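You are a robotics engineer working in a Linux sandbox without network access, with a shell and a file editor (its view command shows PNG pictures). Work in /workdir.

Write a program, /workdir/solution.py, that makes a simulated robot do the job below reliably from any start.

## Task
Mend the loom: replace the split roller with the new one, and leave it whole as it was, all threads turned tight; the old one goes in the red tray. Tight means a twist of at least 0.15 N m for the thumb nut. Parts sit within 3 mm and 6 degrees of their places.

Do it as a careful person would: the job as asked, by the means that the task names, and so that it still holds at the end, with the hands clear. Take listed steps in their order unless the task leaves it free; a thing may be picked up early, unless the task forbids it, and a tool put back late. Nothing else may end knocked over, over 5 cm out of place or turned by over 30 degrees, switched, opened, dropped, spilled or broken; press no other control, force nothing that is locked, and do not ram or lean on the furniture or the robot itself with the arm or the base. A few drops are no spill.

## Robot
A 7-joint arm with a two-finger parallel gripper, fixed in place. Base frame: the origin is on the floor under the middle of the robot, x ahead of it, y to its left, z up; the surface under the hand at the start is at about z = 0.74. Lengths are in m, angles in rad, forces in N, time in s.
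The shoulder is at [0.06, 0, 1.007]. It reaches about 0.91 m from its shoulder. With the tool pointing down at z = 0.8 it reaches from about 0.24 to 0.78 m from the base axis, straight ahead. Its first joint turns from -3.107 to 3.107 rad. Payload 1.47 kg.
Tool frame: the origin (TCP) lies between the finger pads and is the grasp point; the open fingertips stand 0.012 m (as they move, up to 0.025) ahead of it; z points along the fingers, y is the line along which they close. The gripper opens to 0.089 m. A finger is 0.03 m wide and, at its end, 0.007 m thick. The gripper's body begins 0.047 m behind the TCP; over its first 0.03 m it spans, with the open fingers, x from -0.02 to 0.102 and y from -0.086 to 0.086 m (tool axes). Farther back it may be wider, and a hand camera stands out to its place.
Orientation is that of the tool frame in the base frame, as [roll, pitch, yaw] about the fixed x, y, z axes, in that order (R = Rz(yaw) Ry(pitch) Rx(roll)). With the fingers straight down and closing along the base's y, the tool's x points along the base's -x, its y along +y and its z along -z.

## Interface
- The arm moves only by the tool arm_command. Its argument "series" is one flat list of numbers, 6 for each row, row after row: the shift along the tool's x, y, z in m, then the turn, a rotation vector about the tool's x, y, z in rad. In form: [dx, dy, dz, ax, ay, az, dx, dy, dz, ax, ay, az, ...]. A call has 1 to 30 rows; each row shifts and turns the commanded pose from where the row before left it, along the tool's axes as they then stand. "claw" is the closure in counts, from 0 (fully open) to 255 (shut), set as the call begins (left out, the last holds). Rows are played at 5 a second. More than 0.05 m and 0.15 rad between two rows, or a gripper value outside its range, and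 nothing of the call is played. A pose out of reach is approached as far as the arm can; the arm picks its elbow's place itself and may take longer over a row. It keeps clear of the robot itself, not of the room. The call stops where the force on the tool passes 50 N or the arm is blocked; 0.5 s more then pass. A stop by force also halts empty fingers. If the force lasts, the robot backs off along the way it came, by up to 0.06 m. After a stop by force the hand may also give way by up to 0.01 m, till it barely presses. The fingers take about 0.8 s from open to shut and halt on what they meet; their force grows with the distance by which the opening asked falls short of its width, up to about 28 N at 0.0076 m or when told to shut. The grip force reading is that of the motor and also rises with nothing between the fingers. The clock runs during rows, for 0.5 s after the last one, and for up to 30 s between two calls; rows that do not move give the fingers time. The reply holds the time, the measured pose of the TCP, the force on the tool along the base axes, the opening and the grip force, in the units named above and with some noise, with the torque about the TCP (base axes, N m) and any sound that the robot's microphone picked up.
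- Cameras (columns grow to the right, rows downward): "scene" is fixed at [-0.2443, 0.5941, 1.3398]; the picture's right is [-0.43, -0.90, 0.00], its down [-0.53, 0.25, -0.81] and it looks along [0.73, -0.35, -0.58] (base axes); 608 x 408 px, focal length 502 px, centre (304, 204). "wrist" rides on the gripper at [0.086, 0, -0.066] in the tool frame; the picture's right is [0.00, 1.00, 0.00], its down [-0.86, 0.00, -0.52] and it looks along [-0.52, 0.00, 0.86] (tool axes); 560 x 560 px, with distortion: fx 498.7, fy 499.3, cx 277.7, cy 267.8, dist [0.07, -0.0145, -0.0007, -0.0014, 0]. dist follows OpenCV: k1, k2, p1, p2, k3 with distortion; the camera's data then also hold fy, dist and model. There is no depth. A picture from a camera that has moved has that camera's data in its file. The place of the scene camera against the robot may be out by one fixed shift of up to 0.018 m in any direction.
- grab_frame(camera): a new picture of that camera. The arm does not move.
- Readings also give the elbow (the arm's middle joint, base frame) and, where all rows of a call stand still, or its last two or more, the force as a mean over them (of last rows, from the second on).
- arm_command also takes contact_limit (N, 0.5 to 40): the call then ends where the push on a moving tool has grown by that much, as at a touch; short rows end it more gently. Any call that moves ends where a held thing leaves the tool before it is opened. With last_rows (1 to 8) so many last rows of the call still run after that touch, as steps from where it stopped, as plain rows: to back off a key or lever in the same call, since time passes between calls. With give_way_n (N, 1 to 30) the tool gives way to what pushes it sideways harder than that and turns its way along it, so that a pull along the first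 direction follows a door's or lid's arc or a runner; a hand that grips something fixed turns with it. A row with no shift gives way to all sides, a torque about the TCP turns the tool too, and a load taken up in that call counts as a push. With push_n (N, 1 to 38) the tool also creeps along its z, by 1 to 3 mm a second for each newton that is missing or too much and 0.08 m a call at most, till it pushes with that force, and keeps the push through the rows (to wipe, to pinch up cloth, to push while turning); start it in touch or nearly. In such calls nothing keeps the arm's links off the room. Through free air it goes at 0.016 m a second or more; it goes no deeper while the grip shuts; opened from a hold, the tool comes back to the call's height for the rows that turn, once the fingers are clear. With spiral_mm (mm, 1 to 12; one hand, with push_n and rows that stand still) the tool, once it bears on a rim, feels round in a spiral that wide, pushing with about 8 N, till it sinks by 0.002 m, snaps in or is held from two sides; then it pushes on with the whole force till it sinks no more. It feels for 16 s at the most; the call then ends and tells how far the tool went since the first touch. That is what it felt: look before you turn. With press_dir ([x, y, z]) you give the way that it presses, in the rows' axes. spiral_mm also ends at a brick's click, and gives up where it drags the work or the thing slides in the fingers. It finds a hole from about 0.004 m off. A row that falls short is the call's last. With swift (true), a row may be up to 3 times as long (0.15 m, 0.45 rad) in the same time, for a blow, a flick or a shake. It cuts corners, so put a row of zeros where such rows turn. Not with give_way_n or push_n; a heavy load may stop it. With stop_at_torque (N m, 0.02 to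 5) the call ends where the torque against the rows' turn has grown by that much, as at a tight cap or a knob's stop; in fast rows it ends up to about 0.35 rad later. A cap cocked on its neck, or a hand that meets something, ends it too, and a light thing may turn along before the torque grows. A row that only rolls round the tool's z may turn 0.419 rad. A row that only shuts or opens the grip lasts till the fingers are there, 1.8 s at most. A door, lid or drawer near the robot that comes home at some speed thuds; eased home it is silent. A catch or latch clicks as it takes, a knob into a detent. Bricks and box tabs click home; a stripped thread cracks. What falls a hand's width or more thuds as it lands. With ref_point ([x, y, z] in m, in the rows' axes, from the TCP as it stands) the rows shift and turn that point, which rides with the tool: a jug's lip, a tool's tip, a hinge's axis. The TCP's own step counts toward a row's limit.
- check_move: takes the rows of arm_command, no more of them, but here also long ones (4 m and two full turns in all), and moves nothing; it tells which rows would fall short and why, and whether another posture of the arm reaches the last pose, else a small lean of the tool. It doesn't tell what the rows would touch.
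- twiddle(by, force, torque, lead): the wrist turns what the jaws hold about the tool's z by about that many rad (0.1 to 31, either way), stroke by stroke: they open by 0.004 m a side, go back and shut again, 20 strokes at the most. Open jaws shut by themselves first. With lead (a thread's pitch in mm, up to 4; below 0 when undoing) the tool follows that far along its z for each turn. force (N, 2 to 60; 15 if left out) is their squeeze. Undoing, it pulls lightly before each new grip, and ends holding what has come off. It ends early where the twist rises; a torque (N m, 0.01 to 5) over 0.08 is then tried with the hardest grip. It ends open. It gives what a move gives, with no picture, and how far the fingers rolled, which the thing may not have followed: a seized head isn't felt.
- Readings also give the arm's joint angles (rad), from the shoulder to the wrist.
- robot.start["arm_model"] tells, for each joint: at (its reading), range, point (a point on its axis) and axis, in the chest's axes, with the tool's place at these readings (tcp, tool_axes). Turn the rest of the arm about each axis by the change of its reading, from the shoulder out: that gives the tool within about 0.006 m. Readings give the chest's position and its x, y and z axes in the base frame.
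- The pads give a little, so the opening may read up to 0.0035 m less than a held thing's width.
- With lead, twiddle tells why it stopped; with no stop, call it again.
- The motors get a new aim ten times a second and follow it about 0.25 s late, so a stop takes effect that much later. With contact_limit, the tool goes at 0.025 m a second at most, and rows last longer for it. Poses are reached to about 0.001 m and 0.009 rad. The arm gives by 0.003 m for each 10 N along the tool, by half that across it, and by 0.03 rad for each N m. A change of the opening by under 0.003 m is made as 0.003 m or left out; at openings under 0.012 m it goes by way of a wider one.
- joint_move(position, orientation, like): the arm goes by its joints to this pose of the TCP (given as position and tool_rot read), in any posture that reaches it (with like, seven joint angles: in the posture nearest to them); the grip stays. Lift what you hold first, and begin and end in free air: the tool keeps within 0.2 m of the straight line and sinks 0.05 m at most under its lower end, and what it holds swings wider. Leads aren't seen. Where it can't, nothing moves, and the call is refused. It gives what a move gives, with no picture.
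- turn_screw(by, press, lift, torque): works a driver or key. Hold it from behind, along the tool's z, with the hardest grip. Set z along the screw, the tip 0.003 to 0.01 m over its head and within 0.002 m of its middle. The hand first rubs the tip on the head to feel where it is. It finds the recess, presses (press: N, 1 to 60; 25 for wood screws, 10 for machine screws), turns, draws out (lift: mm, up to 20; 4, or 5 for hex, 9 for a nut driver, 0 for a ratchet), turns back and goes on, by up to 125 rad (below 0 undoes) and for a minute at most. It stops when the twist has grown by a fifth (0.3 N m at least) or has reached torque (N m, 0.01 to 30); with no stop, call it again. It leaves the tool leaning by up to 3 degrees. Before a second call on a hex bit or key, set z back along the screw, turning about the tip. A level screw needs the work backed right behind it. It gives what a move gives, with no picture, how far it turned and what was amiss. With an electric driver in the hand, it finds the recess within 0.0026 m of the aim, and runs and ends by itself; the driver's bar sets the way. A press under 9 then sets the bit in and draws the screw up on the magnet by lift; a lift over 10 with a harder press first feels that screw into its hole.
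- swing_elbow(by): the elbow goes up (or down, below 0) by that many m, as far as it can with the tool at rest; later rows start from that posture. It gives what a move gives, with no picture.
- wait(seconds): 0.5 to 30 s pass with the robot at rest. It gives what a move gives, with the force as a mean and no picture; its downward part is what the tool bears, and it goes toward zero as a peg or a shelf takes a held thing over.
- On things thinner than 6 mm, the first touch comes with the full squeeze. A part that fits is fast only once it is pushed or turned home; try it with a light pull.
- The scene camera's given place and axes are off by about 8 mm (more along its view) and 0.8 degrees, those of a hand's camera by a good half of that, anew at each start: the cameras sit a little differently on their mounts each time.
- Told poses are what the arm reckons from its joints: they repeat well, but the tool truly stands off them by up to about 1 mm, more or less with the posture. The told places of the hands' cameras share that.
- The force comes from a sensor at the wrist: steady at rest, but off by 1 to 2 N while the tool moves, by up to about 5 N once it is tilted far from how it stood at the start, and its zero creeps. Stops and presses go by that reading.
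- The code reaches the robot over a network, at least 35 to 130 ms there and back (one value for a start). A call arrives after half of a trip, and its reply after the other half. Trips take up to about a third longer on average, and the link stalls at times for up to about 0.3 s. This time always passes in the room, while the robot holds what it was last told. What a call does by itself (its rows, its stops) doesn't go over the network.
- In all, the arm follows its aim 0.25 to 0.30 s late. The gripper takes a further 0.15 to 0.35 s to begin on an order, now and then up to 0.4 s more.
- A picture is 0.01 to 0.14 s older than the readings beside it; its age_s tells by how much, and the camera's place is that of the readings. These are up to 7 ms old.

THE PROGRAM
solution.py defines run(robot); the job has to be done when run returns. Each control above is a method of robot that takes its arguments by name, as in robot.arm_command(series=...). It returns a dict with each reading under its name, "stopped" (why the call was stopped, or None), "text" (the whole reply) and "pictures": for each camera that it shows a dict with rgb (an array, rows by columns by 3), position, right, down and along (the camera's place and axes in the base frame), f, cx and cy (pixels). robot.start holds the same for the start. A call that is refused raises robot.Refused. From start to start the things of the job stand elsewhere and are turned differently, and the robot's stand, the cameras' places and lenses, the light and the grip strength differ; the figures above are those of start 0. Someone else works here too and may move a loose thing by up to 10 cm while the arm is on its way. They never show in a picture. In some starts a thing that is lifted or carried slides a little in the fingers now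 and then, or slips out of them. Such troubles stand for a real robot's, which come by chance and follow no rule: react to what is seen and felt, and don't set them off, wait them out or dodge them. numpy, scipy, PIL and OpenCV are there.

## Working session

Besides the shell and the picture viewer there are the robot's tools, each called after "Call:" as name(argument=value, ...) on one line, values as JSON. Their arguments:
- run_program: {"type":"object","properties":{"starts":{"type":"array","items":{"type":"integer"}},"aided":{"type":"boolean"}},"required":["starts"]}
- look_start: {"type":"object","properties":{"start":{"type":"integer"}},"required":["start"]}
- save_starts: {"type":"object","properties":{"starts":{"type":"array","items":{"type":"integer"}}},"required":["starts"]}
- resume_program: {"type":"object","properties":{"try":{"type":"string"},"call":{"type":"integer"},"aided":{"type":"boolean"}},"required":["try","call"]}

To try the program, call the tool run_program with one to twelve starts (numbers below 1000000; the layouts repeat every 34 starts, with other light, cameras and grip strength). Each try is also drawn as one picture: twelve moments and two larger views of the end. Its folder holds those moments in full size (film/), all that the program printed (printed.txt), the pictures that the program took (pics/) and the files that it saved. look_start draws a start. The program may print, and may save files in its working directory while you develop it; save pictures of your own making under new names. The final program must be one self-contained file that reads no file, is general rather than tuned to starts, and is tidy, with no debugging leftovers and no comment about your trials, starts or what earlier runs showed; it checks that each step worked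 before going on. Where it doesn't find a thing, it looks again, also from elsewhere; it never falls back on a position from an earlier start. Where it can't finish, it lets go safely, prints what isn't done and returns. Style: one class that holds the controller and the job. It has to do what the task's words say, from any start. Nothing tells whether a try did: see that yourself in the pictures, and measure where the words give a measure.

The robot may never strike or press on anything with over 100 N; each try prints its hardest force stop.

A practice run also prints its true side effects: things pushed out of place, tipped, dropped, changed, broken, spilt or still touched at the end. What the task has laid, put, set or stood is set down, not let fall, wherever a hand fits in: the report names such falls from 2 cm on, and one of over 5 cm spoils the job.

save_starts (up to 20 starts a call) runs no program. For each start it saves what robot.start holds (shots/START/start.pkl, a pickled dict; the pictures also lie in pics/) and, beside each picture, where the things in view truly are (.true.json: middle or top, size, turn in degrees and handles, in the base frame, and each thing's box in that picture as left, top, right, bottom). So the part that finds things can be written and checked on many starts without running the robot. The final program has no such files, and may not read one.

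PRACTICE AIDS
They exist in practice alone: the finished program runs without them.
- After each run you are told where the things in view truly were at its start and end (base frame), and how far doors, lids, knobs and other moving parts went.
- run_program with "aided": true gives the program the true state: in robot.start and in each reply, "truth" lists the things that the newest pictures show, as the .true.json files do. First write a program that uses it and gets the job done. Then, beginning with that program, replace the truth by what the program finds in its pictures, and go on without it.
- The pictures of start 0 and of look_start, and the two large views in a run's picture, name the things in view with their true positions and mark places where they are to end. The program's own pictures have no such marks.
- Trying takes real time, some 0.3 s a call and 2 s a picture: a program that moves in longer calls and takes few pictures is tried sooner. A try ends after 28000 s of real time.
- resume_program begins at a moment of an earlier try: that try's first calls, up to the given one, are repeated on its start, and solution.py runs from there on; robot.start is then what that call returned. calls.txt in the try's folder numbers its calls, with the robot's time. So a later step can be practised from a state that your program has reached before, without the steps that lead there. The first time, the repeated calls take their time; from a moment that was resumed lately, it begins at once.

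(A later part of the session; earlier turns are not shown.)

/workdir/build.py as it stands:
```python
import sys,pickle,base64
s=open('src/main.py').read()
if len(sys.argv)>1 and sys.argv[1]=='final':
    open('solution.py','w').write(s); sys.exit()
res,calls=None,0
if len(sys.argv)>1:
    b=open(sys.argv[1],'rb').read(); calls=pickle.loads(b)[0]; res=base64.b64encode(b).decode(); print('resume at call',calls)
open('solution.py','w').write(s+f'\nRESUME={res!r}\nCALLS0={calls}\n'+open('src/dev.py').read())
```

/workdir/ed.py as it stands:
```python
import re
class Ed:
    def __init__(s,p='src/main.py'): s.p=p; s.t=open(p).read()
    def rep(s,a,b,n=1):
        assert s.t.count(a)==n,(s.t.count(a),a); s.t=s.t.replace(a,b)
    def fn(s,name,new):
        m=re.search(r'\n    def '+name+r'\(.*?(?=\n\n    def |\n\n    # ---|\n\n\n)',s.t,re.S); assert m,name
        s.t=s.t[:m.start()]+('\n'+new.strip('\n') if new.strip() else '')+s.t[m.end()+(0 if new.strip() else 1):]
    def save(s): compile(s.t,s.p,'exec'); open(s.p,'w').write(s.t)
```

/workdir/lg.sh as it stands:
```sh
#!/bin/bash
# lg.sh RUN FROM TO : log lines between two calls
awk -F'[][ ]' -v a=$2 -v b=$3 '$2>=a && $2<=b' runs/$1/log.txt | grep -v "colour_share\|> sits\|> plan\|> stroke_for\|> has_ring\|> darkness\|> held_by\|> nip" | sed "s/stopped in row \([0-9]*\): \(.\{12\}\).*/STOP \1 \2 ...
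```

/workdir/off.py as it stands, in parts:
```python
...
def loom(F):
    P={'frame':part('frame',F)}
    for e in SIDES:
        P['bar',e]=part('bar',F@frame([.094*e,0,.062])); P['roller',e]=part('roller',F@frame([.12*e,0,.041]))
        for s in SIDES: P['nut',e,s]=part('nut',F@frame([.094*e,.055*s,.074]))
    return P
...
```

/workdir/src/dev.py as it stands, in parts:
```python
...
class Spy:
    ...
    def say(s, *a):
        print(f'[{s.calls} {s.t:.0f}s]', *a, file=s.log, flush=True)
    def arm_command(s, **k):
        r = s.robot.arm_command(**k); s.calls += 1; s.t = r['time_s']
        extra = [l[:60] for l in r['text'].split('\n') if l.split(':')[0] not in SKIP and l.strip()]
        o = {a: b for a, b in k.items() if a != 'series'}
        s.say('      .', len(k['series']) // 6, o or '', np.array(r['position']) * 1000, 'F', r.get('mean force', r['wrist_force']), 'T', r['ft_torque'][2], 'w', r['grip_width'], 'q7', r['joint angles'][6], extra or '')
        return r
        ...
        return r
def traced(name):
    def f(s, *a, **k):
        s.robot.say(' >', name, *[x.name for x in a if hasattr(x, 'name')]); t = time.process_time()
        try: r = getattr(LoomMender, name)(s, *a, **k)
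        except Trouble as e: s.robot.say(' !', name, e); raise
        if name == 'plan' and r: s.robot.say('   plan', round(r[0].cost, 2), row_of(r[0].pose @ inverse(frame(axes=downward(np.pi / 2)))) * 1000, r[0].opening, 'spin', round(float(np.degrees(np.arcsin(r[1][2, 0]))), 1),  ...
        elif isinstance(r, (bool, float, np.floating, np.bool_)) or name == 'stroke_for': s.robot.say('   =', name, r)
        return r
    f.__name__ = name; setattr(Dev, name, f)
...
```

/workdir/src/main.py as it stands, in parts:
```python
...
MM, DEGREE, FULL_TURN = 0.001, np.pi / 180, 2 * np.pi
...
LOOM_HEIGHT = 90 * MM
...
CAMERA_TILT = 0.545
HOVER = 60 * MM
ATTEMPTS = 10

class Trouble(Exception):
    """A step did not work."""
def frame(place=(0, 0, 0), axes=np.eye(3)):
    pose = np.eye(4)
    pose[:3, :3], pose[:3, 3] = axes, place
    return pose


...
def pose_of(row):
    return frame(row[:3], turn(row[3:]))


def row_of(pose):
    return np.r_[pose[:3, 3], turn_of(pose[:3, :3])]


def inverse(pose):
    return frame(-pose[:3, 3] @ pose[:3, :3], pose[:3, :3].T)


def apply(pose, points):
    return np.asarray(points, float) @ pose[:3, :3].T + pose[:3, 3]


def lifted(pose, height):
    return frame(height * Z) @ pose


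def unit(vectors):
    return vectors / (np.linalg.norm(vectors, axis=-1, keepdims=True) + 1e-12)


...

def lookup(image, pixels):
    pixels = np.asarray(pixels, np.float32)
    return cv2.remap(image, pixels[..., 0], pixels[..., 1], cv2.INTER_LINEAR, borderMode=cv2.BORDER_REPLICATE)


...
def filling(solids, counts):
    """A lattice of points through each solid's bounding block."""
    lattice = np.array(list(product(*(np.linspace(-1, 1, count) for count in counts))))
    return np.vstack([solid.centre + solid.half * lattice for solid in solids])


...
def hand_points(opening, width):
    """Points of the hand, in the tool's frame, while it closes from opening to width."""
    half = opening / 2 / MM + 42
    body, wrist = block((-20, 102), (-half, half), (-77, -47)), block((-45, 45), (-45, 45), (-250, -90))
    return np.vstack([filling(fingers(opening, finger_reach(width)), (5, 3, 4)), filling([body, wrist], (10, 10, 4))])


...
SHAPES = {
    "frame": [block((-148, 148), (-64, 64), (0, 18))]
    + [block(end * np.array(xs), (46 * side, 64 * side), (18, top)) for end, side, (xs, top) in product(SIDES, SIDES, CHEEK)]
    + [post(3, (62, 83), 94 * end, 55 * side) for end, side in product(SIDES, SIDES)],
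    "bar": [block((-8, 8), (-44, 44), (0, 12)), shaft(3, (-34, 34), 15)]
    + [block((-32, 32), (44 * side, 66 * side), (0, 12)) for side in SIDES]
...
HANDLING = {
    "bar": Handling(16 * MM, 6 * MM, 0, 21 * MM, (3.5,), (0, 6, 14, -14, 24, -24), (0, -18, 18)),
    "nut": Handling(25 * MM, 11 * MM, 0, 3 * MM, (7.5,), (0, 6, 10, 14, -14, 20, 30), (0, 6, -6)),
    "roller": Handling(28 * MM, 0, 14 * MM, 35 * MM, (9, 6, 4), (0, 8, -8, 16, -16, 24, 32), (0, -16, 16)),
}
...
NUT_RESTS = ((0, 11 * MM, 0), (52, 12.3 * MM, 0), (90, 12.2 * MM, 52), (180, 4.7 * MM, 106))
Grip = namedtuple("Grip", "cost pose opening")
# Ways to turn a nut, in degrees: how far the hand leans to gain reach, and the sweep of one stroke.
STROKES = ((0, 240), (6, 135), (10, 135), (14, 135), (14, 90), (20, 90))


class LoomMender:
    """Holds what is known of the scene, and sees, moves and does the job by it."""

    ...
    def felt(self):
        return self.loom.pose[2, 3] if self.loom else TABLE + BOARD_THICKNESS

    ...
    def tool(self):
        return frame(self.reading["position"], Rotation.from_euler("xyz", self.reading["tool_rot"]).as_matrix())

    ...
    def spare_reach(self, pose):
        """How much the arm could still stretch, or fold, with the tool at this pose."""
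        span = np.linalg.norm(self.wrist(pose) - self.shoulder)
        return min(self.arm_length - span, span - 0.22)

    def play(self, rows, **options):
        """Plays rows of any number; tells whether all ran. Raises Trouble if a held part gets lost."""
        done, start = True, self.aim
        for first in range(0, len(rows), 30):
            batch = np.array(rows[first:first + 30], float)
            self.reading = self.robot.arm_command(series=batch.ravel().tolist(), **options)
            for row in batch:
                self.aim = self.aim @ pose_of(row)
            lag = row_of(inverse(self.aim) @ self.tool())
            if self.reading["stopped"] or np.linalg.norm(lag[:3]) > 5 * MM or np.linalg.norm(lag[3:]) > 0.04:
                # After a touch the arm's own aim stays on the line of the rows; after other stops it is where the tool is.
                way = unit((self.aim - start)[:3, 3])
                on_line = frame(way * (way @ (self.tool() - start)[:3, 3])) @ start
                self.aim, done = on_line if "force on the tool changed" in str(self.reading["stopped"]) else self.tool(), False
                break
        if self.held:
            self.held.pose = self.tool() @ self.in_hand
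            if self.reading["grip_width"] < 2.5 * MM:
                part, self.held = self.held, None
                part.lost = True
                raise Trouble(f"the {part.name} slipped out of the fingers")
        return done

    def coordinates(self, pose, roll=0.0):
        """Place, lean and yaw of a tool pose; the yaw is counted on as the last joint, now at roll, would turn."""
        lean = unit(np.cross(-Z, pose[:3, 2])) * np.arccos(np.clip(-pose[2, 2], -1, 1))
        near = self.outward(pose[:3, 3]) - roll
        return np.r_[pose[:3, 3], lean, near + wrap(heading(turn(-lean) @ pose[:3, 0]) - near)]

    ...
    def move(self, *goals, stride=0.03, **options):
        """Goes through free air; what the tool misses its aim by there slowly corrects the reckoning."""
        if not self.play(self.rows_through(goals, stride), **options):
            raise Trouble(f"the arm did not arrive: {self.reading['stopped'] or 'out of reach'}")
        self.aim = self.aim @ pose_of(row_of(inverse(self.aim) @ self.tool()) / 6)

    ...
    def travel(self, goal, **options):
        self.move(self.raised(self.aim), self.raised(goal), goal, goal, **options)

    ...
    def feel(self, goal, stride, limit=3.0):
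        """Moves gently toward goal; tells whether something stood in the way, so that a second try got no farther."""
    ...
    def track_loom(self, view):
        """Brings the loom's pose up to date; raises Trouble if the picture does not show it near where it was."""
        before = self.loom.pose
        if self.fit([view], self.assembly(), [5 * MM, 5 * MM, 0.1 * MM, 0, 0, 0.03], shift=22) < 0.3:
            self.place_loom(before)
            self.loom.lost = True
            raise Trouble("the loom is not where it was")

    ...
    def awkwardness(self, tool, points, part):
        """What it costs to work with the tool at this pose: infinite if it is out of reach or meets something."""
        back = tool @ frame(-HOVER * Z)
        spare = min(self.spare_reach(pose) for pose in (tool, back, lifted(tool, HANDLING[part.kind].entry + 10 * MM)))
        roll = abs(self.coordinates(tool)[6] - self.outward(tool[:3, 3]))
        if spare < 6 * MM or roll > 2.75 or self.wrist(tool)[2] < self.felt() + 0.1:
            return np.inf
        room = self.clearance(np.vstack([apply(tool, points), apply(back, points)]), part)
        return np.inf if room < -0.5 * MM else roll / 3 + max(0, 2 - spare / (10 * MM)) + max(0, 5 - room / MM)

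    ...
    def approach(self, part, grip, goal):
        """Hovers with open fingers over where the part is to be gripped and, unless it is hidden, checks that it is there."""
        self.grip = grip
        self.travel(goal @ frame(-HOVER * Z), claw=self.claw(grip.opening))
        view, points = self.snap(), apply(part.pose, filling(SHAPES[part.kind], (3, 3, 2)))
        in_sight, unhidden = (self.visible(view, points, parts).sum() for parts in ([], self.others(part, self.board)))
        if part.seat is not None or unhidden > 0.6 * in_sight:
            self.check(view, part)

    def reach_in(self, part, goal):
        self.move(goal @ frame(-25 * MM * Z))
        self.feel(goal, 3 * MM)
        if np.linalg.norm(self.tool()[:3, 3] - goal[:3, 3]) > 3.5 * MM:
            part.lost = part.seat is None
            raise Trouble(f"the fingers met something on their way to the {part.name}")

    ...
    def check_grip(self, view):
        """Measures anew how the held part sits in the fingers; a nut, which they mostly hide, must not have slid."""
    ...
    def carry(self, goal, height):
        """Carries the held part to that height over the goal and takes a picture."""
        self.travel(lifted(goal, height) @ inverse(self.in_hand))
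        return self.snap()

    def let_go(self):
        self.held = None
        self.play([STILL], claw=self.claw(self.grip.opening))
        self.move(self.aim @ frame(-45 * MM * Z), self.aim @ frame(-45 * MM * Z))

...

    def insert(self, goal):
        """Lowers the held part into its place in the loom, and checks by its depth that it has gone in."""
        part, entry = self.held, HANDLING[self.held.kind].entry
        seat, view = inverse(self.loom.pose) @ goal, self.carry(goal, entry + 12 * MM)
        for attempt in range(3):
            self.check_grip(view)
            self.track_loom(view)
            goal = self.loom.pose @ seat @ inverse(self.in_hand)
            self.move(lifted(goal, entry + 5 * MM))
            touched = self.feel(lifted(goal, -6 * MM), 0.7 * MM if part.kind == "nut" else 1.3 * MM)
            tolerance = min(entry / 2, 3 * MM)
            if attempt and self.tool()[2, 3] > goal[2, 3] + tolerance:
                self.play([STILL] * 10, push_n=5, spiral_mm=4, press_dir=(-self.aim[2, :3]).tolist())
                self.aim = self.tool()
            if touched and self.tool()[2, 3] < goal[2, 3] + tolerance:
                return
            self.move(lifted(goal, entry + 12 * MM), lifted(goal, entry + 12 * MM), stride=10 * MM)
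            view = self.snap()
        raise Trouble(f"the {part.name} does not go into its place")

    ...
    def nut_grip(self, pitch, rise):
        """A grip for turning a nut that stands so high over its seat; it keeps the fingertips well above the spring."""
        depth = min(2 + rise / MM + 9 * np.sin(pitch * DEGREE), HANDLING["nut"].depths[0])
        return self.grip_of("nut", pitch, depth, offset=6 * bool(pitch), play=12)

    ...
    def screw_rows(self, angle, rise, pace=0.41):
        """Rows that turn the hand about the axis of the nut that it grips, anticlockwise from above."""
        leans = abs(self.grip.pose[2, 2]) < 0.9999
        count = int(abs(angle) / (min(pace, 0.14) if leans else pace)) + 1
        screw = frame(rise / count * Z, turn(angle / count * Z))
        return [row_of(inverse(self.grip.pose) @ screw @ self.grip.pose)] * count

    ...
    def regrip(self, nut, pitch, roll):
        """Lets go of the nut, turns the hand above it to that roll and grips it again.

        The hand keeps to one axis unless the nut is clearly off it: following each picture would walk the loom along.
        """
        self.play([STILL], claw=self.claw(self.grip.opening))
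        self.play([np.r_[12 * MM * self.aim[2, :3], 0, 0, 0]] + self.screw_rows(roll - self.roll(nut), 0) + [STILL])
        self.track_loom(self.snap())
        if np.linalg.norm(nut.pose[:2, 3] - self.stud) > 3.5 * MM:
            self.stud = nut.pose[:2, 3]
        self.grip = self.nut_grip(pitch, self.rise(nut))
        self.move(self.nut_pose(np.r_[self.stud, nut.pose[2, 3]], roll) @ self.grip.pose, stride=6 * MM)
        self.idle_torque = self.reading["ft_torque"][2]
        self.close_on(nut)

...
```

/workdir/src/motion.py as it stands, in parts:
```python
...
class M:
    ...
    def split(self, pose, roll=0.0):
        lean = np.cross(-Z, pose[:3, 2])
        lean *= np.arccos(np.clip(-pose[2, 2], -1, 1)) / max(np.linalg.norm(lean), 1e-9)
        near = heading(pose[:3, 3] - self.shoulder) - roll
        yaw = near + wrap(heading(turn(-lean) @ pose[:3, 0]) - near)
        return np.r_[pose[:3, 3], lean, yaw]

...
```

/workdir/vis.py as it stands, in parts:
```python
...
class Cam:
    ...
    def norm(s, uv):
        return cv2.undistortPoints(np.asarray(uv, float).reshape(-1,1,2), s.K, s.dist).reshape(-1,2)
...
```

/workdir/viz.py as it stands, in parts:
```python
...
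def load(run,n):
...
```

```bash
cd /workdir && ./lg.sh 021_start6 132 146 170 | grep -v snap; ./lg.sh 021_start6 337 345 170 | grep -v snap; echo; ./lg.sh 021_start12 338 376 150 | grep -v snap;  ./lg.sh 021_start12 489 498 150 | grep -v snap
```

```text
[132 274s] . 1 {'claw': 149} [626.8 426.4 857.5] F [-1.24, 0.08, 0.52] T 0.01 w 0.0371 q7 -1.107 
[133 278s] . 19 [631.1 421.8 869.1] F [0.3, -0.3, -0.5] T 0.01 w 0.0371 q7 1.206 
[134 278s] fit [29] frame 8 0.56 moved [ 0.3 0.4 -0. 0. 0. 1. ] err [-0.8 -0.9 -1.2]
[135 280s] . 3 [631. 421. 857.1] F [0.6, 0.3, -0.1] T 0.0 w 0.0371 q7 1.206 
[136 281s] . 1 {'claw': 255} [630.9 421. 857.2] F [0.4, -0.03, 0.2] T -0.01 w 0.024 q7 1.206 
[137 285s] . 17 [626.2 427.1 857.7] F [-3.2, 0.7, -0.1] T -0.03 w 0.024 q7 -1.105 
[138 286s] . 1 {'claw': 149} [627.2 426.7 857.3] F [-0.94, 0.23, 0.02] T 0.0 w 0.0371 q7 -1.108 
[139 291s] . 19 [631.3 421.4 868.9] F [0.8, -0.1, -0.5] T 0.01 w 0.0371 q7 1.206 
[140 291s] fit [30] frame 8 0.57 moved [ 0.1 -0.3 0. 0. 0. 0.8] err [-0.9 -1.2 -1.2]
[141 292s] . 3 [631.6 421.4 856.9] F [0.7, 0.0, 0.0] T 0.0 w 0.0371 q7 1.206 
[141 292s] ! unscrew the arm did not arrive: out of reach
[141 292s] > stand_clear
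[141 292s] > let_go
[142 293s] . 1 {'claw': 149} [631.7 421.4 857.2] F [0.63, -0.04, 0.08] T 0.0 w 0.0371 q7 1.206 
[143 295s] . 4 [627.2 423.7 901.8] F [0.2, -0.22, 0.1] T 0.0 w 0.0371 q7 1.206 
[144 295s] . 1 [627.1 423.6 901.6] F [0.17, 0.05, -0.28] T 0.0 w 0.0371 q7 1.204 
[144 295s] > unscrew thumb nut
[144 295s] = stroke_for (6, 2.356194490192345)
[145 297s] . 5 {'claw': 149} [623.9 423.5 918.3] F [0.5, -0.17, 0.0] T 0.0 w 0.0371 q7 1.206 
[146 297s] fit [31] frame 8 0.61 moved [0.1 0. 0. 0. 0. 0.9] err [-0.8 -1.2 -1.2]
[337 657s] fit [67] frame 8 0.4 moved [ 0.2 0.5 -0. 0. 0. 1.1] err [-0.6 -0.7 -1.2]
[338 658s] . 2 [632.5 430.4 860. ] F [0.0, -0.4, 0.0] T 0.0 w 0.0371 q7 -1.115 
[339 659s] . 1 {'claw': 255} [632.4 430.5 860. ] F [-0.12, -0.53, 0.18] T 0.0 w 0.024 q7 -1.115 
[340 663s] . 17 {'sat': 0.12} [637.1 424.3 859.7] F [2.5, -1.8, 0.1] T 0.03 w 0.024 q7 1.206 
[341 664s] . 1 {'claw': 149} [636.6 425. 859.7] F [0.74, -0.96, 0.11] T 0.01 w 0.0371 q7 1.208 
[342 669s] . 19 [632.7 430.4 871.8] F [0.4, -0.4, 0.5] T 0.0 w 0.0371 q7 -1.124 
[343 669s] fit [68] frame 8 0.4 moved [ 0.1 0.1 -0. 0. 0. 1.1] err [-0.4 -0.7 -1.2]
[344 670s] . 3 [636. 432.4 860.2] F [0.2, -0.4, 0.4] T 0.0 w 0.0371 q7 -1.127 
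[344 670s] ! tighten the arm did not arrive: out of reach
[344 670s] > stand_clear
[344 670s] > let_go
[345 671s] . 1 {'claw': 149} [636. 432.4 860.4] F [0.14, -0.46, 0.34] T 0.0 w 0.0371 q7 -1.127 

[338 704s] fit [80] frame 8 0.48 moved [ 0.6 0.6 -0. 0. 0. 3.9] err [ 0.7 -0.3 1.3]
[339 706s] . 3 [593.6 463.2 861.9] F [-0.4, -0.1, 0.0] T 0.01 w 0.0372 q7 -0.958 
[340 707s] . 1 {'claw': 255} [592.8 464.1 861.9] F [-1.21, -0.62, 0.15] T 0.01 w 0.0239 q7 -0.958 
[341 711s] . 17 {'sat': 0.12} [598. 458.7 861.9] F [-3.9, -0.7, 0.2] T 0.06 w 0.0239 q7 1.381 
[342 712s] . 1 {'claw': 149} [598.9 458.7 861.8] F [-1.31, -0.26, 0.2] T 0.02 w 0.0372 q7 1.379 
[343 717s] . 19 [593.8 465.1 873.8] F [0.3, -0.4, -0.1] T 0.01 w 0.0372 q7 -0.967 
[344 717s] fit [81] frame 8 0.48 moved [ 0.4 0.5 -0. 0. 0. 1.2] err [ 0.3 -0.2 1.3]
[345 718s] . 3 [597. 466.3 861.4] F [0.1, -0.5, -0.1] T 0.02 w 0.0372 q7 -0.974 
[346 719s] . 1 {'claw': 255} [595.4 466.9 862.6] F [-2.11, -0.08, 0.36] T 0.02 w 0.0239 q7 -0.974 
[347 723s] . 17 {'sat': 0.12} [601.1 461. 862.6] F [-3.8, 0.1, 0.9] T 0.03 w 0.0239 q7 1.372 
[348 724s] . 1 {'claw': 149} [602.5 460.5 862.5] F [-1.17, 0.14, 0.11] T 0.01 w 0.0372 q7 1.368 
[349 729s] . 19 [597.2 467.4 873.6] F [-0.5, -0.2, -0.2] T 0.0 w 0.0372 q7 -0.984 
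[350 729s] fit [82] frame 8 0.48 moved [ 0.9 2.4 -0. 0. 0. 14.2] err [ 0.6 -0.1 1.2]
[351 730s] . 3 [599.8 468.9 861.8] F [-0.3, -0.1, -0.1] T -0.01 w 0.0372 q7 -0.988 
[352 732s] . 1 {'claw': 255} [598.2 469.6 862.7] F [-2.27, -0.47, 0.46] T 0.0 w 0.0239 q7 -0.988 
[353 736s] . 17 {'sat': 0.12} [604.7 464.3 862.6] F [-4.2, 0.1, 0.0] T 0.06 w 0.0239 q7 1.358 
[354 737s] . 1 {'claw': 149} [605.1 463.5 861.9] F [-1.54, 0.11, -0.11] T 0.02 w 0.0372 q7 1.358 
[355 741s] . 19 [600.3 469.6 873.9] F [-0.3, -0.4, -0.1] T 0.01 w 0.0372 q7 -0.997 
[356 741s] fit [83] frame 8 0.47 moved [ 1.5 2.9 -0. 0. 0. 17.4] err [ 0.7 -0. 1.2]
[357 743s] . 3 [603.9 472.1 862.5] F [-0.6, -0.2, -0.1] T 0.01 w 0.0372 q7 -1.011 
[358 744s] . 1 {'claw': 255} [602. 473. 863.2] F [-2.44, -0.69, 0.7] T 0.0 w 0.0239 q7 -1.011 
[359 748s] . 17 {'sat': 0.12} [608.2 467.5 862.8] F [-2.7, -1.6, 0.2] T 0.02 w 0.0239 q7 1.333 
[360 749s] . 1 {'claw': 149} [608.2 467.4 862.8] F [-0.95, -0.7, 0.04] T 0.02 w 0.0372 q7 1.333 
[361 754s] . 19 [604.3 472.9 874.6] F [-0.3, 0.1, -0.1] T 0.01 w 0.0372 q7 -1.023 
[362 754s] fit [84] frame 8 0.46 moved [ 1.4 2.9 -0. 0. 0. 17.6] err [0.7 0.2 1.2]
[363 755s] . 3 [607.2 475.1 863. ] F [-0.1, -0.3, 0.2] T 0.01 w 0.0372 q7 -1.044 
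[364 756s] . 1 {'claw': 255} [604.7 476.1 863. ] F [-2.29, -0.48, 0.58] T 0.0 w 0.0239 q7 -1.044 
[365 761s] . 17 {'sat': 0.12} [611.5 470.8 862.7] F [-1.9, -0.1, -0.4] T 0.04 w 0.0239 q7 1.307 
[366 762s] . 1 {'claw': 149} [611.6 470.8 862.7] F [-0.67, -0.43, -0.21] T 0.01 w 0.0372 q7 1.306 
[367 766s] . 19 [606.3 475.5 873.6] F [-0.4, -0.3, -0.3] T -0.01 w 0.0372 q7 -1.114 
[368 766s] fit [85] frame 8 0.46 moved [ 1.5 3.4 -0. 0. 0. 17.4] err [ 0. -0.2 1.2]
[369 768s] . 3 [608.7 477.7 862.3] F [-0.6, -0.3, -0.3] T 0.0 w 0.0372 q7 -1.115 
[370 770s] . 1 {'claw': 255} [607.2 478.2 862.6] F [-2.31, -1.04, 0.46] T 0.01 w 0.0239 q7 -1.115 
[371 774s] . 17 {'sat': 0.12} [614.6 473.5 862.1] F [1.0, 2.0, -0.2] T 0.02 w 0.0239 q7 1.136 ['out of reach, approached as far as the arm can: row 17
[372 775s] . 1 {'claw': 149} [614.1 472.9 862.2] F [0.21, 0.51, -0.3] T 0.02 w 0.0372 q7 1.136 
[373 780s] . 19 [607.7 477.5 873.7] F [-0.1, -0.3, 0.0] T 0.0 w 0.0372 q7 -1.155 
[374 780s] fit [86] frame 8 0.47 moved [ 2. 2.5 -0. 0. 0. 13.2] err [0.2 0.5 1.2]
[375 781s] . 3 [607.8 477.3 873.7] F [-0.1, -0.2, -0.1] T 0.0 w 0.0372 q7 -1.154 ['out of reach, approached as far as the arm can: row 1 (row 1']
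[375 781s] ! tighten the arm did not arrive: out of reach
[375 781s] > stand_clear
[375 781s] > let_go
[376 782s] . 1 {'claw': 149} [607.8 477.3 873.7] F [-0.16, -0.23, -0.06] T 0.01 w 0.0372 q7 -1.154 
[489 978s] . 13 {'cl': 3.0} [543.6 387.5 863.6] F [-0.3, -0.6, 0.2] T 0.01 w 0.0256 q7 -1.796 ['STOP 4 the force on
[490 995s] . 10 {'push_n': 5, 'spiral_mm': 4, 'press_dir': [-0.004166910894676506, 6.799775950075373e-05, 0.9999913160772466]} [537.1 383.3 859.3] F [
[491 998s] . 11 {'sat': 0.15} [535.6 383.6 859.1] F [1.9, -5.1, 6.0] T 0.03 w 0.0239 q7 2.079 
[492 1000s] . 9 {'cl': 3.0} [535.5 383.6 859.1] F [-0.1, -0.1, 0.4] T 0.02 w 0.0239 q7 2.08 ['STOP 6 the force on
[493 1000s] . 1 [535.5 383.6 859.1] F [-0.3, 0.0, -0.1] T 0.01 w 0.0239 q7 2.08 
[493 1000s] = held_by_thread True
[494 1002s] . 1 {'claw': 149} [535.7 383.7 858.1] F [-0.61, -0.37, 0.16] T 0.01 w 0.0372 q7 2.08 
[495 1005s] . 13 [535.4 384. 870.1] F [-1.0, -0.4, -0.1] T 0.01 w 0.0372 q7 -1.819 
[496 1005s] fit [110] frame 9 0.52 moved [ -1.1 -3.6 0. 0. 0. -42.9] err [ 0.1 -0. 1.2]
[497 1006s] . 2 [534.6 384. 860.6] F [-1.0, -0.6, 0.0] T 0.02 w 0.0372 q7 -1.824 
[498 1008s] . 1 {'claw': 255} [534.6 384.3 860.6] F [-0.8, -0.13, -0.06] T 0.02 w 0.0256 q7 -1.824 
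[498 1008s] > tighten thumb nut
```

```bash
cd /workdir && ./lg.sh 021_start6 95 141 100 | grep "\. [1-4] \[" | cut -c1-60; ./lg.sh 021_start12 308 340 100 | grep "\] \. " | cut -c1-100; grep -n "^\[\(141\|344\) " runs/021_start6/log.txt | head; grep "^\[490 " runs/021_start12/log.txt
```

```text
[98 203s] . 2 [625.6 420.5 883.9] F [0.4, 0.3, 0.4] T 0.0 w 
[105 218s] . 3 [628.1 419.6 857.6] F [0.4, -0.2, 0.3] T 0.02
[111 230s] . 3 [629.4 420.4 858.2] F [0.7, 0.0, 0.5] T 0.0 w
[117 242s] . 3 [629.6 419.7 857.6] F [0.4, -0.1, -0.1] T 0.0
[123 255s] . 3 [630.1 421.3 857.2] F [0.6, 0.5, 0.0] T -0.01
[129 268s] . 3 [630.5 420.2 857.4] F [0.3, 0.0, 0.2] T 0.01 
[135 280s] . 3 [631. 421. 857.1] F [0.6, 0.3, -0.1] T 0.0 w 
[141 292s] . 3 [631.6 421.4 856.9] F [0.7, 0.0, 0.0] T 0.0 w
[309 651s] . 9 {'claw': 149} [499.6 274.8 842.3] F [-0.13, -0.18, -0.45] T 0.02 w 0.0372 q7 0.433 
[311 652s] . 2 [504.2 276.3 806.9] F [-0.4, -0.3, 0.0] T 0.02 w 0.0372 q7 0.489 
[312 655s] . 9 {'cl': 3.0} [506.3 277.3 782.4] F [-0.4, -0.2, 0.1] T 0.0 w 0.0372 q7 0.527 
[313 656s] . 1 {'claw': 255} [506.3 277.4 782.6] F [-0.41, 0.04, 0.22] T 0.0 w 0.0256 q7 0.527 
[315 657s] . 3 {'cl': 5} [505.8 277.7 790.6] F [-0.3, -0.4, -0.6] T 0.02 w 0.0256 q7 0.513 
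[316 662s] . 20 [591.5 462. 877.2] F [-0.26, -0.17, -0.97] T 0.0 w 0.0256 q7 -0.935 
[318 663s] . 1 [590.8 462.5 870.8] F [0.2, -0.4, -0.6] T 0.03 w 0.0256 q7 -0.929 
[319 666s] . 21 {'cl': 3.0} [590.6 462.6 862.3] F [-1.1, -0.6, -0.1] T -0.02 w 0.0252 q7 -0.923 ['ST
[320 667s] . 9 {'cl': 3.0} [590.7 462.8 862.3] F [-0.6, -0.3, -0.2] T -0.01 w 0.0252 q7 -0.925 ['STO
[321 671s] . 17 {'sat': 0.15} [596.1 456.7 862.1] F [-2.1, -1.2, -2.4] T 0.03 w 0.0239 q7 1.395 
[322 673s] . 9 {'cl': 3.0} [596.5 457.2 862.1] F [-1.3, 0.1, -2.2] T 0.04 w 0.0239 q7 1.391 ['STOP 6
[323 674s] . 1 [596.5 457.2 862.1] F [-0.3, 0.5, -1.2] T 0.03 w 0.0239 q7 1.393 
[324 675s] . 1 {'claw': 149} [596.6 456.2 862.1] F [-0.19, 0.36, -0.35] T 0.01 w 0.0372 q7 1.393 
[325 679s] . 19 [591.9 463.4 873.6] F [-0.2, -0.6, -0.1] T 0.02 w 0.0372 q7 -0.953 
[327 681s] . 2 [591.8 463.4 862.3] F [-0.5, -0.3, 0.1] T 0.01 w 0.0372 q7 -0.948 
[328 682s] . 1 {'claw': 255} [591.5 463.3 862.4] F [-1.24, -0.72, 0.25] T 0.02 w 0.0239 q7 -0.948 
[329 686s] . 17 {'sat': 0.12} [596.5 457.9 862.2] F [-3.8, 0.1, -0.1] T 0.04 w 0.0239 q7 1.388 
[330 687s] . 1 {'claw': 149} [598.1 456.8 862.1] F [-1.4, -0.07, -0.23] T 0.02 w 0.0372 q7 1.386 
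[331 692s] . 19 [592.9 463.8 873.8] F [0.0, 0.0, -0.3] T 0.02 w 0.0372 q7 -0.956 
[333 693s] . 3 [592.6 463.2 862.3] F [0.0, -0.2, -0.1] T 0.02 w 0.0372 q7 -0.949 
[334 694s] . 1 {'claw': 255} [592.1 463.2 862.2] F [-1.0, -0.51, -0.09] T 0.02 w 0.0239 q7 -0.949 
[335 698s] . 17 {'sat': 0.12} [597. 458.5 861.8] F [-3.3, 2.0, 0.1] T 0.04 w 0.0239 q7 1.382 
[336 700s] . 1 {'claw': 149} [598.2 457.5 861.8] F [-1.68, 0.73, -0.29] T 0.02 w 0.0372 q7 1.381 
[337 704s] . 19 [593.3 464.3 874.1] F [-0.2, 0.1, -0.1] T 0.01 w 0.0372 q7 -0.963 
[339 706s] . 3 [593.6 463.2 861.9] F [-0.4, -0.1, 0.0] T 0.01 w 0.0372 q7 -0.958 
[340 707s] . 1 {'claw': 255} [592.8 464.1 861.9] F [-1.21, -0.62, 0.15] T 0.01 w 0.0239 q7 -0.958 
194:[141 292s]       . 3  [631.6 421.4 856.9] F [0.7, 0.0, 0.0] T 0.0 w 0.0371 q7 1.206 
195:[141 292s]  ! unscrew the arm did not arrive: out of reach
196:[141 292s]  > stand_clear
197:[141 292s]  > let_go
514:[344 670s]       . 3  [636.  432.4 860.2] F [0.2, -0.4, 0.4] T 0.0 w 0.0371 q7 -1.127 
515:[344 670s]  ! tighten the arm did not arrive: out of reach
516:[344 670s]  > stand_clear
517:[344 670s]  > let_go
[490 995s]       . 10 {'push_n': 5, 'spiral_mm': 4, 'press_dir': [-0.004166910894676506, 6.799775950075373e-05, 0.9999913160772466]} [537.1 383.3 859.3] F [-0.1, -0.24, 4.23] T 0.02 w 0.0239 q7 -1.784 ['the tool went since the first touch: [-0.0067, -0.0044, -0.0']
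```

```bash
cd /workdir && ls runs/021_start6 | grep -v "^v[0-9]\|^state" ; sed -n 137p runs/021_start6/calls.txt | cut -c1-600; python - <<'E'
from viz import *
m,v=load('021_start6',29)
m.grip=m.nut_grip(6,0.002)
print(np.array(m.screw_rows(2.356,0.000375)[0])*1000, np.array(m.screw_rows(-2.356,0)[0])*1000, m.grip.pose[:3,3]*1000)
E
```

```text
calls.txt
film
film.png
log.txt
pics
printed.txt
solution.py
137 285.3 s arm_command
[  -0.03   -0.52   -0.03   14.49    0.   -137.83] [ -0.04   0.52  -0.   -14.49   0.   137.83] [-0.    3.76 32.31]
```

```bash
cd /workdir && cat > solution.py <<'E'
import numpy as np
from scipy.spatial.transform import Rotation as R
np.set_printoptions(suppress=True,precision=2)
def run(robot):
    def pose(r): return np.array(r['position']), R.from_euler('xyz',r['tool_rot'])
    r=robot.arm_command(series=[0,0,0.03,0,0,0]*2+[0]*12)
    def test(name,row,n,calls=1):
        nonlocal r
        p0,R0=pose(r)
        for _ in range(calls): r=robot.arm_command(series=list(row)*n)
        p1,R1=pose(r)
        print(name,'shift',R0.inv().apply(p1-p0)*1000,'turn mrad',(R0.inv()*R1).as_rotvec()*1000)
    test('0.04mm x150 (6)',[0.00004,0,0,0,0,0],30,5)
    test('0.14mm x90 (12.6)',[0.00014,0,0,0,0,0],30,3)
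    test('0.04 with 0.5 (6, 75)',[0.00004,0.0005,0,0,0,0],30,5)
    test('0.4mrad x120 (48)',[0,0,0,0.0004,0,0],30,4)
    G=np.eye(4); G[:3,:3]=R.from_rotvec([0,0.105,0]).as_matrix(); G[:3,3]=[0.0037,0,0.03]
    def rows(a):
        S=np.eye(4); S[:3,:3]=R.from_rotvec([0,0,a]).as_matrix(); T=np.linalg.inv(G)@S@G
        return list(T[:3,3])+list(R.from_matrix(T[:3,:3]).as_rotvec())
    r=robot.arm_command(series=[0,0,0,0,0,-0.4]*2+[0]*12)
    for k in range(6):
        p0,R0=pose(r)
        robot.arm_command(series=rows(-0.138)*17); r=robot.arm_command(series=rows(0.138)*17+[0]*6)
        p1,R1=pose(r); print('cycle',R0.inv().apply(p1-p0)*1000,(R0.inv()*R1).as_rotvec()*1000)
    print(np.array(rows(0.138))*1000)
E
```

```text
(no output)
```

Call:
run_program(starts=[0], aided=true)

```text
start 0: the program ran to its end; ended at 163 s after 31 calls; force stops 0; side effects: none; picture: runs/022_start0/film.png
truly, at the start (base frame, m): roller middle [0.364, 0.463, 0.793], turned 45.0 degrees; spring bar middle [0.383, 0.445, 0.823], turned -45.0 degrees; roller middle [0.212, 0.455, 0.766], turned -89.0 degrees; spring bar middle [0.515, 0.312, 0.823], turned -45.0 degrees; thumb nut middle [0.344, 0.406, 0.834], turned -45.0 degrees; thumb nut middle [0.421, 0.484, 0.834], turned -45.0 degrees; thumb nut middle [0.477, 0.273, 0.834], turned -45.0 degrees; thumb nut middle [0.554, 0.351, 0.834], turned -45.0 degrees; split roller middle [0.534, 0.294, 0.793], turned 45.0 degrees; scrap tray top [0.643, 0.177, 0.756], turned -45.0 degrees; loom frame middle [0.449, 0.378, 0.793], turned -45.0 degrees; green project board middle [0.438, 0.339, 0.748], turned -45.0 degrees; leaflet middle [0.695, 0.491, 0.873], turned -39.0 degrees; red tray middle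 [0.643, 0.177, 0.763], turned -45.0 degrees
truly, at the end (base frame, m): roller middle [0.364, 0.463, 0.793], turned 45.0 degrees; spring bar middle [0.383, 0.445, 0.823], turned -45.0 degrees; roller middle [0.212, 0.455, 0.766], turned -89.0 degrees; spring bar middle [0.515, 0.312, 0.823], turned -45.0 degrees; thumb nut middle [0.344, 0.406, 0.834], turned -45.0 degrees; thumb nut middle [0.421, 0.484, 0.834], turned -45.0 degrees; thumb nut middle [0.477, 0.273, 0.834], turned -45.0 degrees; thumb nut middle [0.554, 0.351, 0.834], turned -45.0 degrees; split roller middle [0.534, 0.294, 0.793], turned 45.0 degrees; scrap tray top [0.643, 0.177, 0.756], turned -45.0 degrees; loom frame middle [0.449, 0.378, 0.793], turned -45.0 degrees; green project board middle [0.438, 0.339, 0.748], turned -45.0 degrees; leaflet middle [0.695, 0.491, 0.873], turned -39.0 degrees; red tray middle [0.643, 0.177, 0.763], turned -45.0 degrees
0.04mm x150 (6) shift [ 0.1  0.  -0.1] turn mrad [0. 0. 0.]
0.14mm x90 (12.6) shift [8.6  0.61 0.18] turn mrad [0. 0. 0.]
0.04 with 0.5 (6, 75) shift [ 0.48 73.9  -0.06] turn mrad [0. 0. 0.]
0.4mrad x120 (48) shift [-0.   0.3  0. ] turn mrad [39.19 -0.96  2.2 ]
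cycle [-3.32  3.22  0.51] [-168.93    5.84 1604.55]
cycle [ 1.52 -0.76 -0.64] [-2.   -2.99 -0.23]
cycle [-0.65 -0.76 -0.11] [-2.15  0.84  2.07]
cycle [ 0.5  -0.63 -0.21] [ 3.92 -1.08  0.92]
cycle [ 0.2  -1.2   0.73] [-5.08 -2.07  0.84]
cycle [ 0.98 -0.86 -0.1 ] [ 4.3   2.31 -3.82]
[ -0.03   0.51  -0.   -14.46   0.   137.24]
```

```bash
cd /workdir && ./lg.sh 021_start12 458 490 170 | grep -v "snap\|claw': 0\|> examine\|= examine\|= sits"
```

```text
[458 915s] fit [100] nut 1 0.59 moved [-0.2 0. 1.3 0. 0. 0. ] err [ 2.5 -0.3 2.2]
[458 915s] in hand vs aim [-0.2 0. 1.3 0. -0. 0. ] vs first [ 0. 6. 2.3 107. -0. 0. ]
[459 917s] . 3 {'cl': 5} [463. 317.1 788.6] F [-0.6, -0.2, -0.4] T 0.01 w 0.0256 q7 0.836 
[459 917s] > start_thread thumb nut
[459 917s] > insert
[460 918s] . 30 [467.4 321.2 885.7] F [-0.6, -0.4, 0.0] T 0.0 w 0.0 q7 0.719 ['heard: thud', 'STOP 7 the held thi
[460 918s] ! insert the thumb nut slipped out of the fingers
[460 918s] ! start_thread the thumb nut slipped out of the fingers
[460 918s] > stand_clear
[461 919s] . 1 [467.3 321.2 885.5] F [-0.42, -0.4, -0.01] T 0.0 w 0.0 q7 0.723 
[461 919s] > relocate thumb nut
[463 922s] fit [101] frame 8 0.62 moved [ 0.3 -0.2 -0. 0. 0. 4.7] err [0.6 0.7 1.1]
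[463 922s] fit [101] nut 1 0.14 moved [ 0.7 -0.3 0. 1.5 -0. 0. ] err [-67.5 -85.8 6.7]
[463 922s] > find thumb nut
[465 924s] recognise [102] thumb nut ('at', array([458.3, 324.6, 752.6]), 'tilt', 0.0, 'err', array([0.3, 0.6, 0.6])) cpu 2.1
[471 941s] recognise [103, 104, 105] thumb nut ('at', array([458.5, 324.4, 752.6]), 'tilt', 0.0, 'err', array([0.5, 0.4, 0.6])) cpu 6.3
[471 941s] = stroke_for (0, 4.1887902047863905)
[471 941s] > lay_aside thumb nut
[471 941s] > pick thumb nut
[471 941s] plan 0.5 [ 0. 0. 28.3 0. 0. 0. ] 0.037000000000000005 spin 0.0 cpu 0.1
[471 941s] > take thumb nut
[472 951s] . 18 {'claw': 149} [458.8 324.1 841. ] F [-0.64, -0.06, -0.46] T 0.01 w 0.0372 q7 1.3 
[473 951s] fit [106] nut 1 0.74 moved [ 0.2 -0.3 -0. 0. 0. 0. ] err [0.7 0.1 0.6]
[474 952s] . 2 [458.9 324.5 806.2] F [-0.6, -0.2, -0.1] T 0.01 w 0.0376 q7 1.321 
[475 955s] . 9 {'cl': 3.0} [458.9 323.8 780.9] F [-0.5, -0.5, -0.3] T 0.01 w 0.0372 q7 1.337 
[476 956s] . 1 {'claw': 255} [458.9 323.8 781. ] F [-0.43, -0.54, -0.12] T 0.02 w 0.026 q7 1.337 
[477 956s] fit [107] nut 1 0.62 moved [-0.4 0. 1.2 0. -0. 0. ] err [ 1.8 -1. 1.7]
[477 956s] in hand vs aim [-0.4 0. 1.2 0. -0. -0. ] vs first [-0.1 0.6 -0.3 -6. -0. -0. ]
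[478 957s] . 3 {'cl': 5} [458.7 323.8 788.8] F [-0.6, -0.4, -0.8] T 0.0 w 0.026 q7 1.332 
[478 957s] > start_thread thumb nut
[478 957s] > insert
[479 964s] . 30 [544.1 388.1 886.1] F [-0.7, -0.3, -0.4] T 0.02 w 0.0256 q7 -1.806 
[480 965s] . 3 [544.2 388.5 876.1] F [-0.69, -0.21, -0.77] T 0.01 w 0.0256 q7 -1.799 
[481 965s] fit [108] nut 1 0.64 moved [-0.3 0. 1.4 0. -0. -0. ] err [-1.5 1.1 1.3]
[481 965s] in hand vs aim [-0.3 0. 1.4 0. -0. -0. ] vs first [ 0.1 -0. 0.2 -0. 0. 0. ]
[481 965s] fit [108] frame 8 0.54 moved [ 0.1 -0.4 0. 0. 0. -1.2] err [0.4 0.3 1.2]
[482 966s] . 1 [543.6 387.4 869.5] F [-0.7, -0.7, -0.7] T 0.02 w 0.0256 q7 -1.796 
[483 969s] . 21 {'cl': 3.0} [543.6 387.7 863.5] F [-0.2, 0.0, 0.6] T 0.03 w 0.0256 q7 -1.794 ['STOP 12 the force on
[484 971s] . 13 {'cl': 3.0} [543.5 387.7 863.5] F [-0.2, -0.1, 0.6] T 0.02 w 0.0256 q7 -1.794 ['STOP 4 the force on
[485 972s] . 4 [543.2 387.6 876. ] F [-0.47, -0.81, -0.47] T 0.0 w 0.0256 q7 -1.801 
[486 972s] fit [109] nut 1 0.64 moved [-0.3 0. 1.4 0. 0. 0. ] err [-1.5 0. 2. ]
[486 972s] in hand vs aim [-0.3 0. 1.4 0. -0. 0. ] vs first [ 0.1 -0. 0.2 -0. 0. 0. ]
[486 972s] fit [109] frame 8 0.54 moved [ 0.1 -0.3 0. 0. 0. -0.2] err [0.3 0. 1.2]
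[487 973s] . 1 [543.3 387.7 869.7] F [-0.7, -0.6, -0.6] T 0.01 w 0.0256 q7 -1.798 
[488 976s] . 21 {'cl': 3.0} [543.6 387.5 863.6] F [-0.4, -0.4, 0.3] T 0.01 w 0.0256 q7 -1.796 ['STOP 12 the force on
[489 978s] . 13 {'cl': 3.0} [543.6 387.5 863.6] F [-0.3, -0.6, 0.2] T 0.01 w 0.0256 q7 -1.796 ['STOP 4 the force on
[490 995s] . 10 {'push_n': 5, 'spiral_mm': 4, 'press_dir': [-0.004166910894676506, 6.799775950075373e-05, 0.9999913160772466]} [537.1 383.3 859.3] F [-0.1, -0.24, 4.23] T
```

```bash
cd /workdir && python - <<'E'
from ed import Ed
e=Ed()
e.fn('play','''
    def play(self, rows, **options):
        """Plays rows of any number; tells whether all ran. Raises Trouble if a held part gets lost."""
        done, start, wanted = True, self.aim, self.aim
        for first in range(0, len(rows), 30):
            series = []
            for row in rows[first:first + 30]:
                # The arm takes four decimals: what a row loses by that is made up in the next.
                wanted = wanted @ pose_of(np.array(row))
                rounded = row_of(inverse(self.aim) @ wanted).round(4)
                self.aim = self.aim @ pose_of(rounded)
                series += rounded.tolist()
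            self.reading = self.robot.arm_command(series=series, **options)
            lag = row_of(inverse(self.aim) @ self.tool())
            if self.reading["stopped"] or np.linalg.norm(lag[:3]) > 5 * MM or np.linalg.norm(lag[3:]) > 0.04:
                # After a touch the arm's own aim stays on the line of the rows; after other stops it is where the tool is.
                way = unit((self.aim - start)[:3, 3])
                on_line = frame(way * (way @ (self.tool() - start)[:3, 3])) @ start
                self.aim, done = on_line if "force on the tool changed" in str(self.reading["stopped"]) else self.tool(), False
                break
        if self.held:
            self.held.pose = self.tool() @ self.in_hand
            if self.reading["grip_width"] < 2.5 * MM:
                part, self.held = self.held, None
                part.lost = True
                raise Trouble(f"the {part.name} slipped out of the fingers")
        return done
''')
e.fn('raised','''
    def pulled_in(self, pose):
        """This pose or, if it is out of reach, one a little nearer to the robot."""
        inward = unit((self.shoulder - pose[:3, 3]) * [1, 1, 0])
        poses = [frame(step * inward) @ pose for step in np.arange(0, 60, 3) * MM]
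        return max(poses, key=lambda pose: min(self.spare_reach(pose), 8 * MM))

    def raised(self, pose):
        """The nearest pose in reach above this one at which the hand and its load pass over the loom."""
        points = hand_points(self.reading["grip_width"], 0)
        if self.held:
            points = np.vstack([points, apply(self.in_hand, filling(SHAPES[self.held.kind], (2, 2, 2)))])
        return self.pulled_in(lifted(pose, max(0, self.felt() + LOOM_HEIGHT + 15 * MM - apply(pose, points)[:, 2].min())))
''')
e.rep("self.travel(goal @ frame(-HOVER * Z), claw","self.travel(self.pulled_in(goal @ HOVER), claw")
e.rep("self.move(goal @ frame(-25 * MM * Z))","self.move(goal @ CLEAR)")
e.rep("HOVER = 60 * MM\n","")
e.rep('''def lookup(image''','''def lookup(image''')
e.rep('''Grip = namedtuple("Grip", "cost pose opening")
''','''Grip = namedtuple("Grip", "cost pose opening")
# Steps back from a grip: till the fingers are clear of the part, and till the camera sees it well.
CLEAR, HOVER = frame(-25 * MM * Z), frame(-60 * MM * Z)
# Where to try, round the place that the pictures give, till a part goes in.
PROBES = 1.1 * MM * np.array([(0, 0), (1, 0), (-1, 0), (0, 1), (0, -1), (0, 0), (1, 1), (-1, -1), (1, -1), (-1, 1),
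                              (0, 0), (2, 0), (-2, 0), (0, 2), (0, -2)])
''')
e.rep('''        back = tool @ frame(-HOVER * Z)
        spare = min(self.spare_reach(pose) for pose in (tool, back, lifted(tool, HANDLING[part.kind].entry + 10 * MM)))
''','''        spare = min(self.spare_reach(pose) for pose in (tool, tool @ CLEAR, lifted(tool, HANDLING[part.kind].entry + 12 * MM)))
''')
e.rep("np.vstack([apply(tool, points), apply(back, points)])","np.vstack([apply(tool, points), apply(tool @ HOVER, points)])")
e.rep("self.move(self.aim @ frame(-45 * MM * Z), self.aim @ frame(-45 * MM * Z))","""above = self.pulled_in(self.aim @ HOVER)
        self.move(self.aim @ CLEAR, above, above)""")
e.fn('insert','''
    def insert(self, goal):
        """Lowers the held part into its place in the loom, and checks by its depth that it has gone in."""
        part, entry = self.held, HANDLING[self.held.kind].entry
        seat = inverse(self.loom.pose) @ goal
        for probe in PROBES:
            if not probe.any():
                view = self.carry(self.loom.pose @ seat, entry + 12 * MM)
                self.check_grip(view)
                self.track_loom(view)
            goal = self.loom.pose @ seat @ frame(np.r_[probe[::-1], 0]) @ inverse(self.in_hand)
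            self.move(lifted(goal, entry + 5 * MM), lifted(goal, entry + 5 * MM))
            touched = self.feel(lifted(goal, -6 * MM), 0.7 * MM if part.kind == "nut" else 1.3 * MM)
            if touched and self.tool()[2, 3] < goal[2, 3] + min(entry / 2, 3 * MM):
                return
            self.move(lifted(goal, entry + 5 * MM), stride=10 * MM)
        raise Trouble(f"the {part.name} does not go into its place")
''')
e.rep("self.play([np.r_[12 * MM * self.aim[2, :3], 0, 0, 0]]","self.play([np.r_[12 * MM * self.grip.pose[2, :3], 0, 0, 0]]")
e.save()
s=open('src/dev.py').read()
s=s.replace("def traced(name):","""    def move(s, *a, **k):
        super().move(*a, **k); lag = row_of(inverse(s.aim) @ s.tool()) * 1000
        if np.linalg.norm(lag[:3]) > 1.3: s.robot.say('    LAG', lag)
def traced(name):""")
open('src/dev.py','w').write(s)
E
grep -n "probe\[::-1\]" src/main.py
```

```text
1056:            goal = self.loom.pose @ seat @ frame(np.r_[probe[::-1], 0]) @ inverse(self.in_hand)
```

```bash
cd /workdir && python - <<'E'
from ed import Ed
e=Ed()
e.rep("np.r_[probe[::-1], 0]","np.r_[probe, 0]")
e.rep('''[(0, 0), (1, 0), (-1, 0), (0, 1), (0, -1), (0, 0), (1, 1), (-1, -1), (1, -1), (-1, 1),
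                              (0, 0), (2, 0), (-2, 0), (0, 2), (0, -2)]''','''[(0, 0), (0, 1), (0, -1), (1, 0), (-1, 0), (0, 0), (1, 1), (-1, -1), (1, -1), (-1, 1),
                              (0, 0), (0, 2), (0, -2), (2, 0), (-2, 0)]''')
e.save()
E
python build.py
cat > rep.py <<'E'
import sys,re,glob
for run in sorted(sum([glob.glob('runs/'+a) for a in sys.argv[1:]],[])):
    L=open(run+'/log.txt').read().split('\n'); out=[]; step=0; pecks=None
    for l in L:
        c=l[1:].split(' ')[0]
        if 'STEP' in l: step=l.split('STEP')[1].split()[0]
        if ' > insert' in l: pecks=0
        if pecks is not None and re.search(r"\. (2[01]|[2-9]\d) \{'contact_limit': 3.0\}.*stopped in row (\d\d|[5-9])",l): pecks+=1
        if pecks is not None and (' > let_go' in l or 'stop_at_torque' in l or ' ! ' in l):
            if pecks>1: out.append(f's{step}@{c} pecks {pecks}')
            pecks=None
        if ' ! ' in l:
            t=l.split(' ! ')[1].split(' ',1)[1]
            if not out or not out[-1].endswith(f'@{c} {t}'): out.append(f's{step}@{c} {t}')
    lag=[l for l in L if 'LAG' in l]
    print(run[5:],'| '.join(out),f'[lags {len(lag)}]')
E
```

```text
(no output)
```

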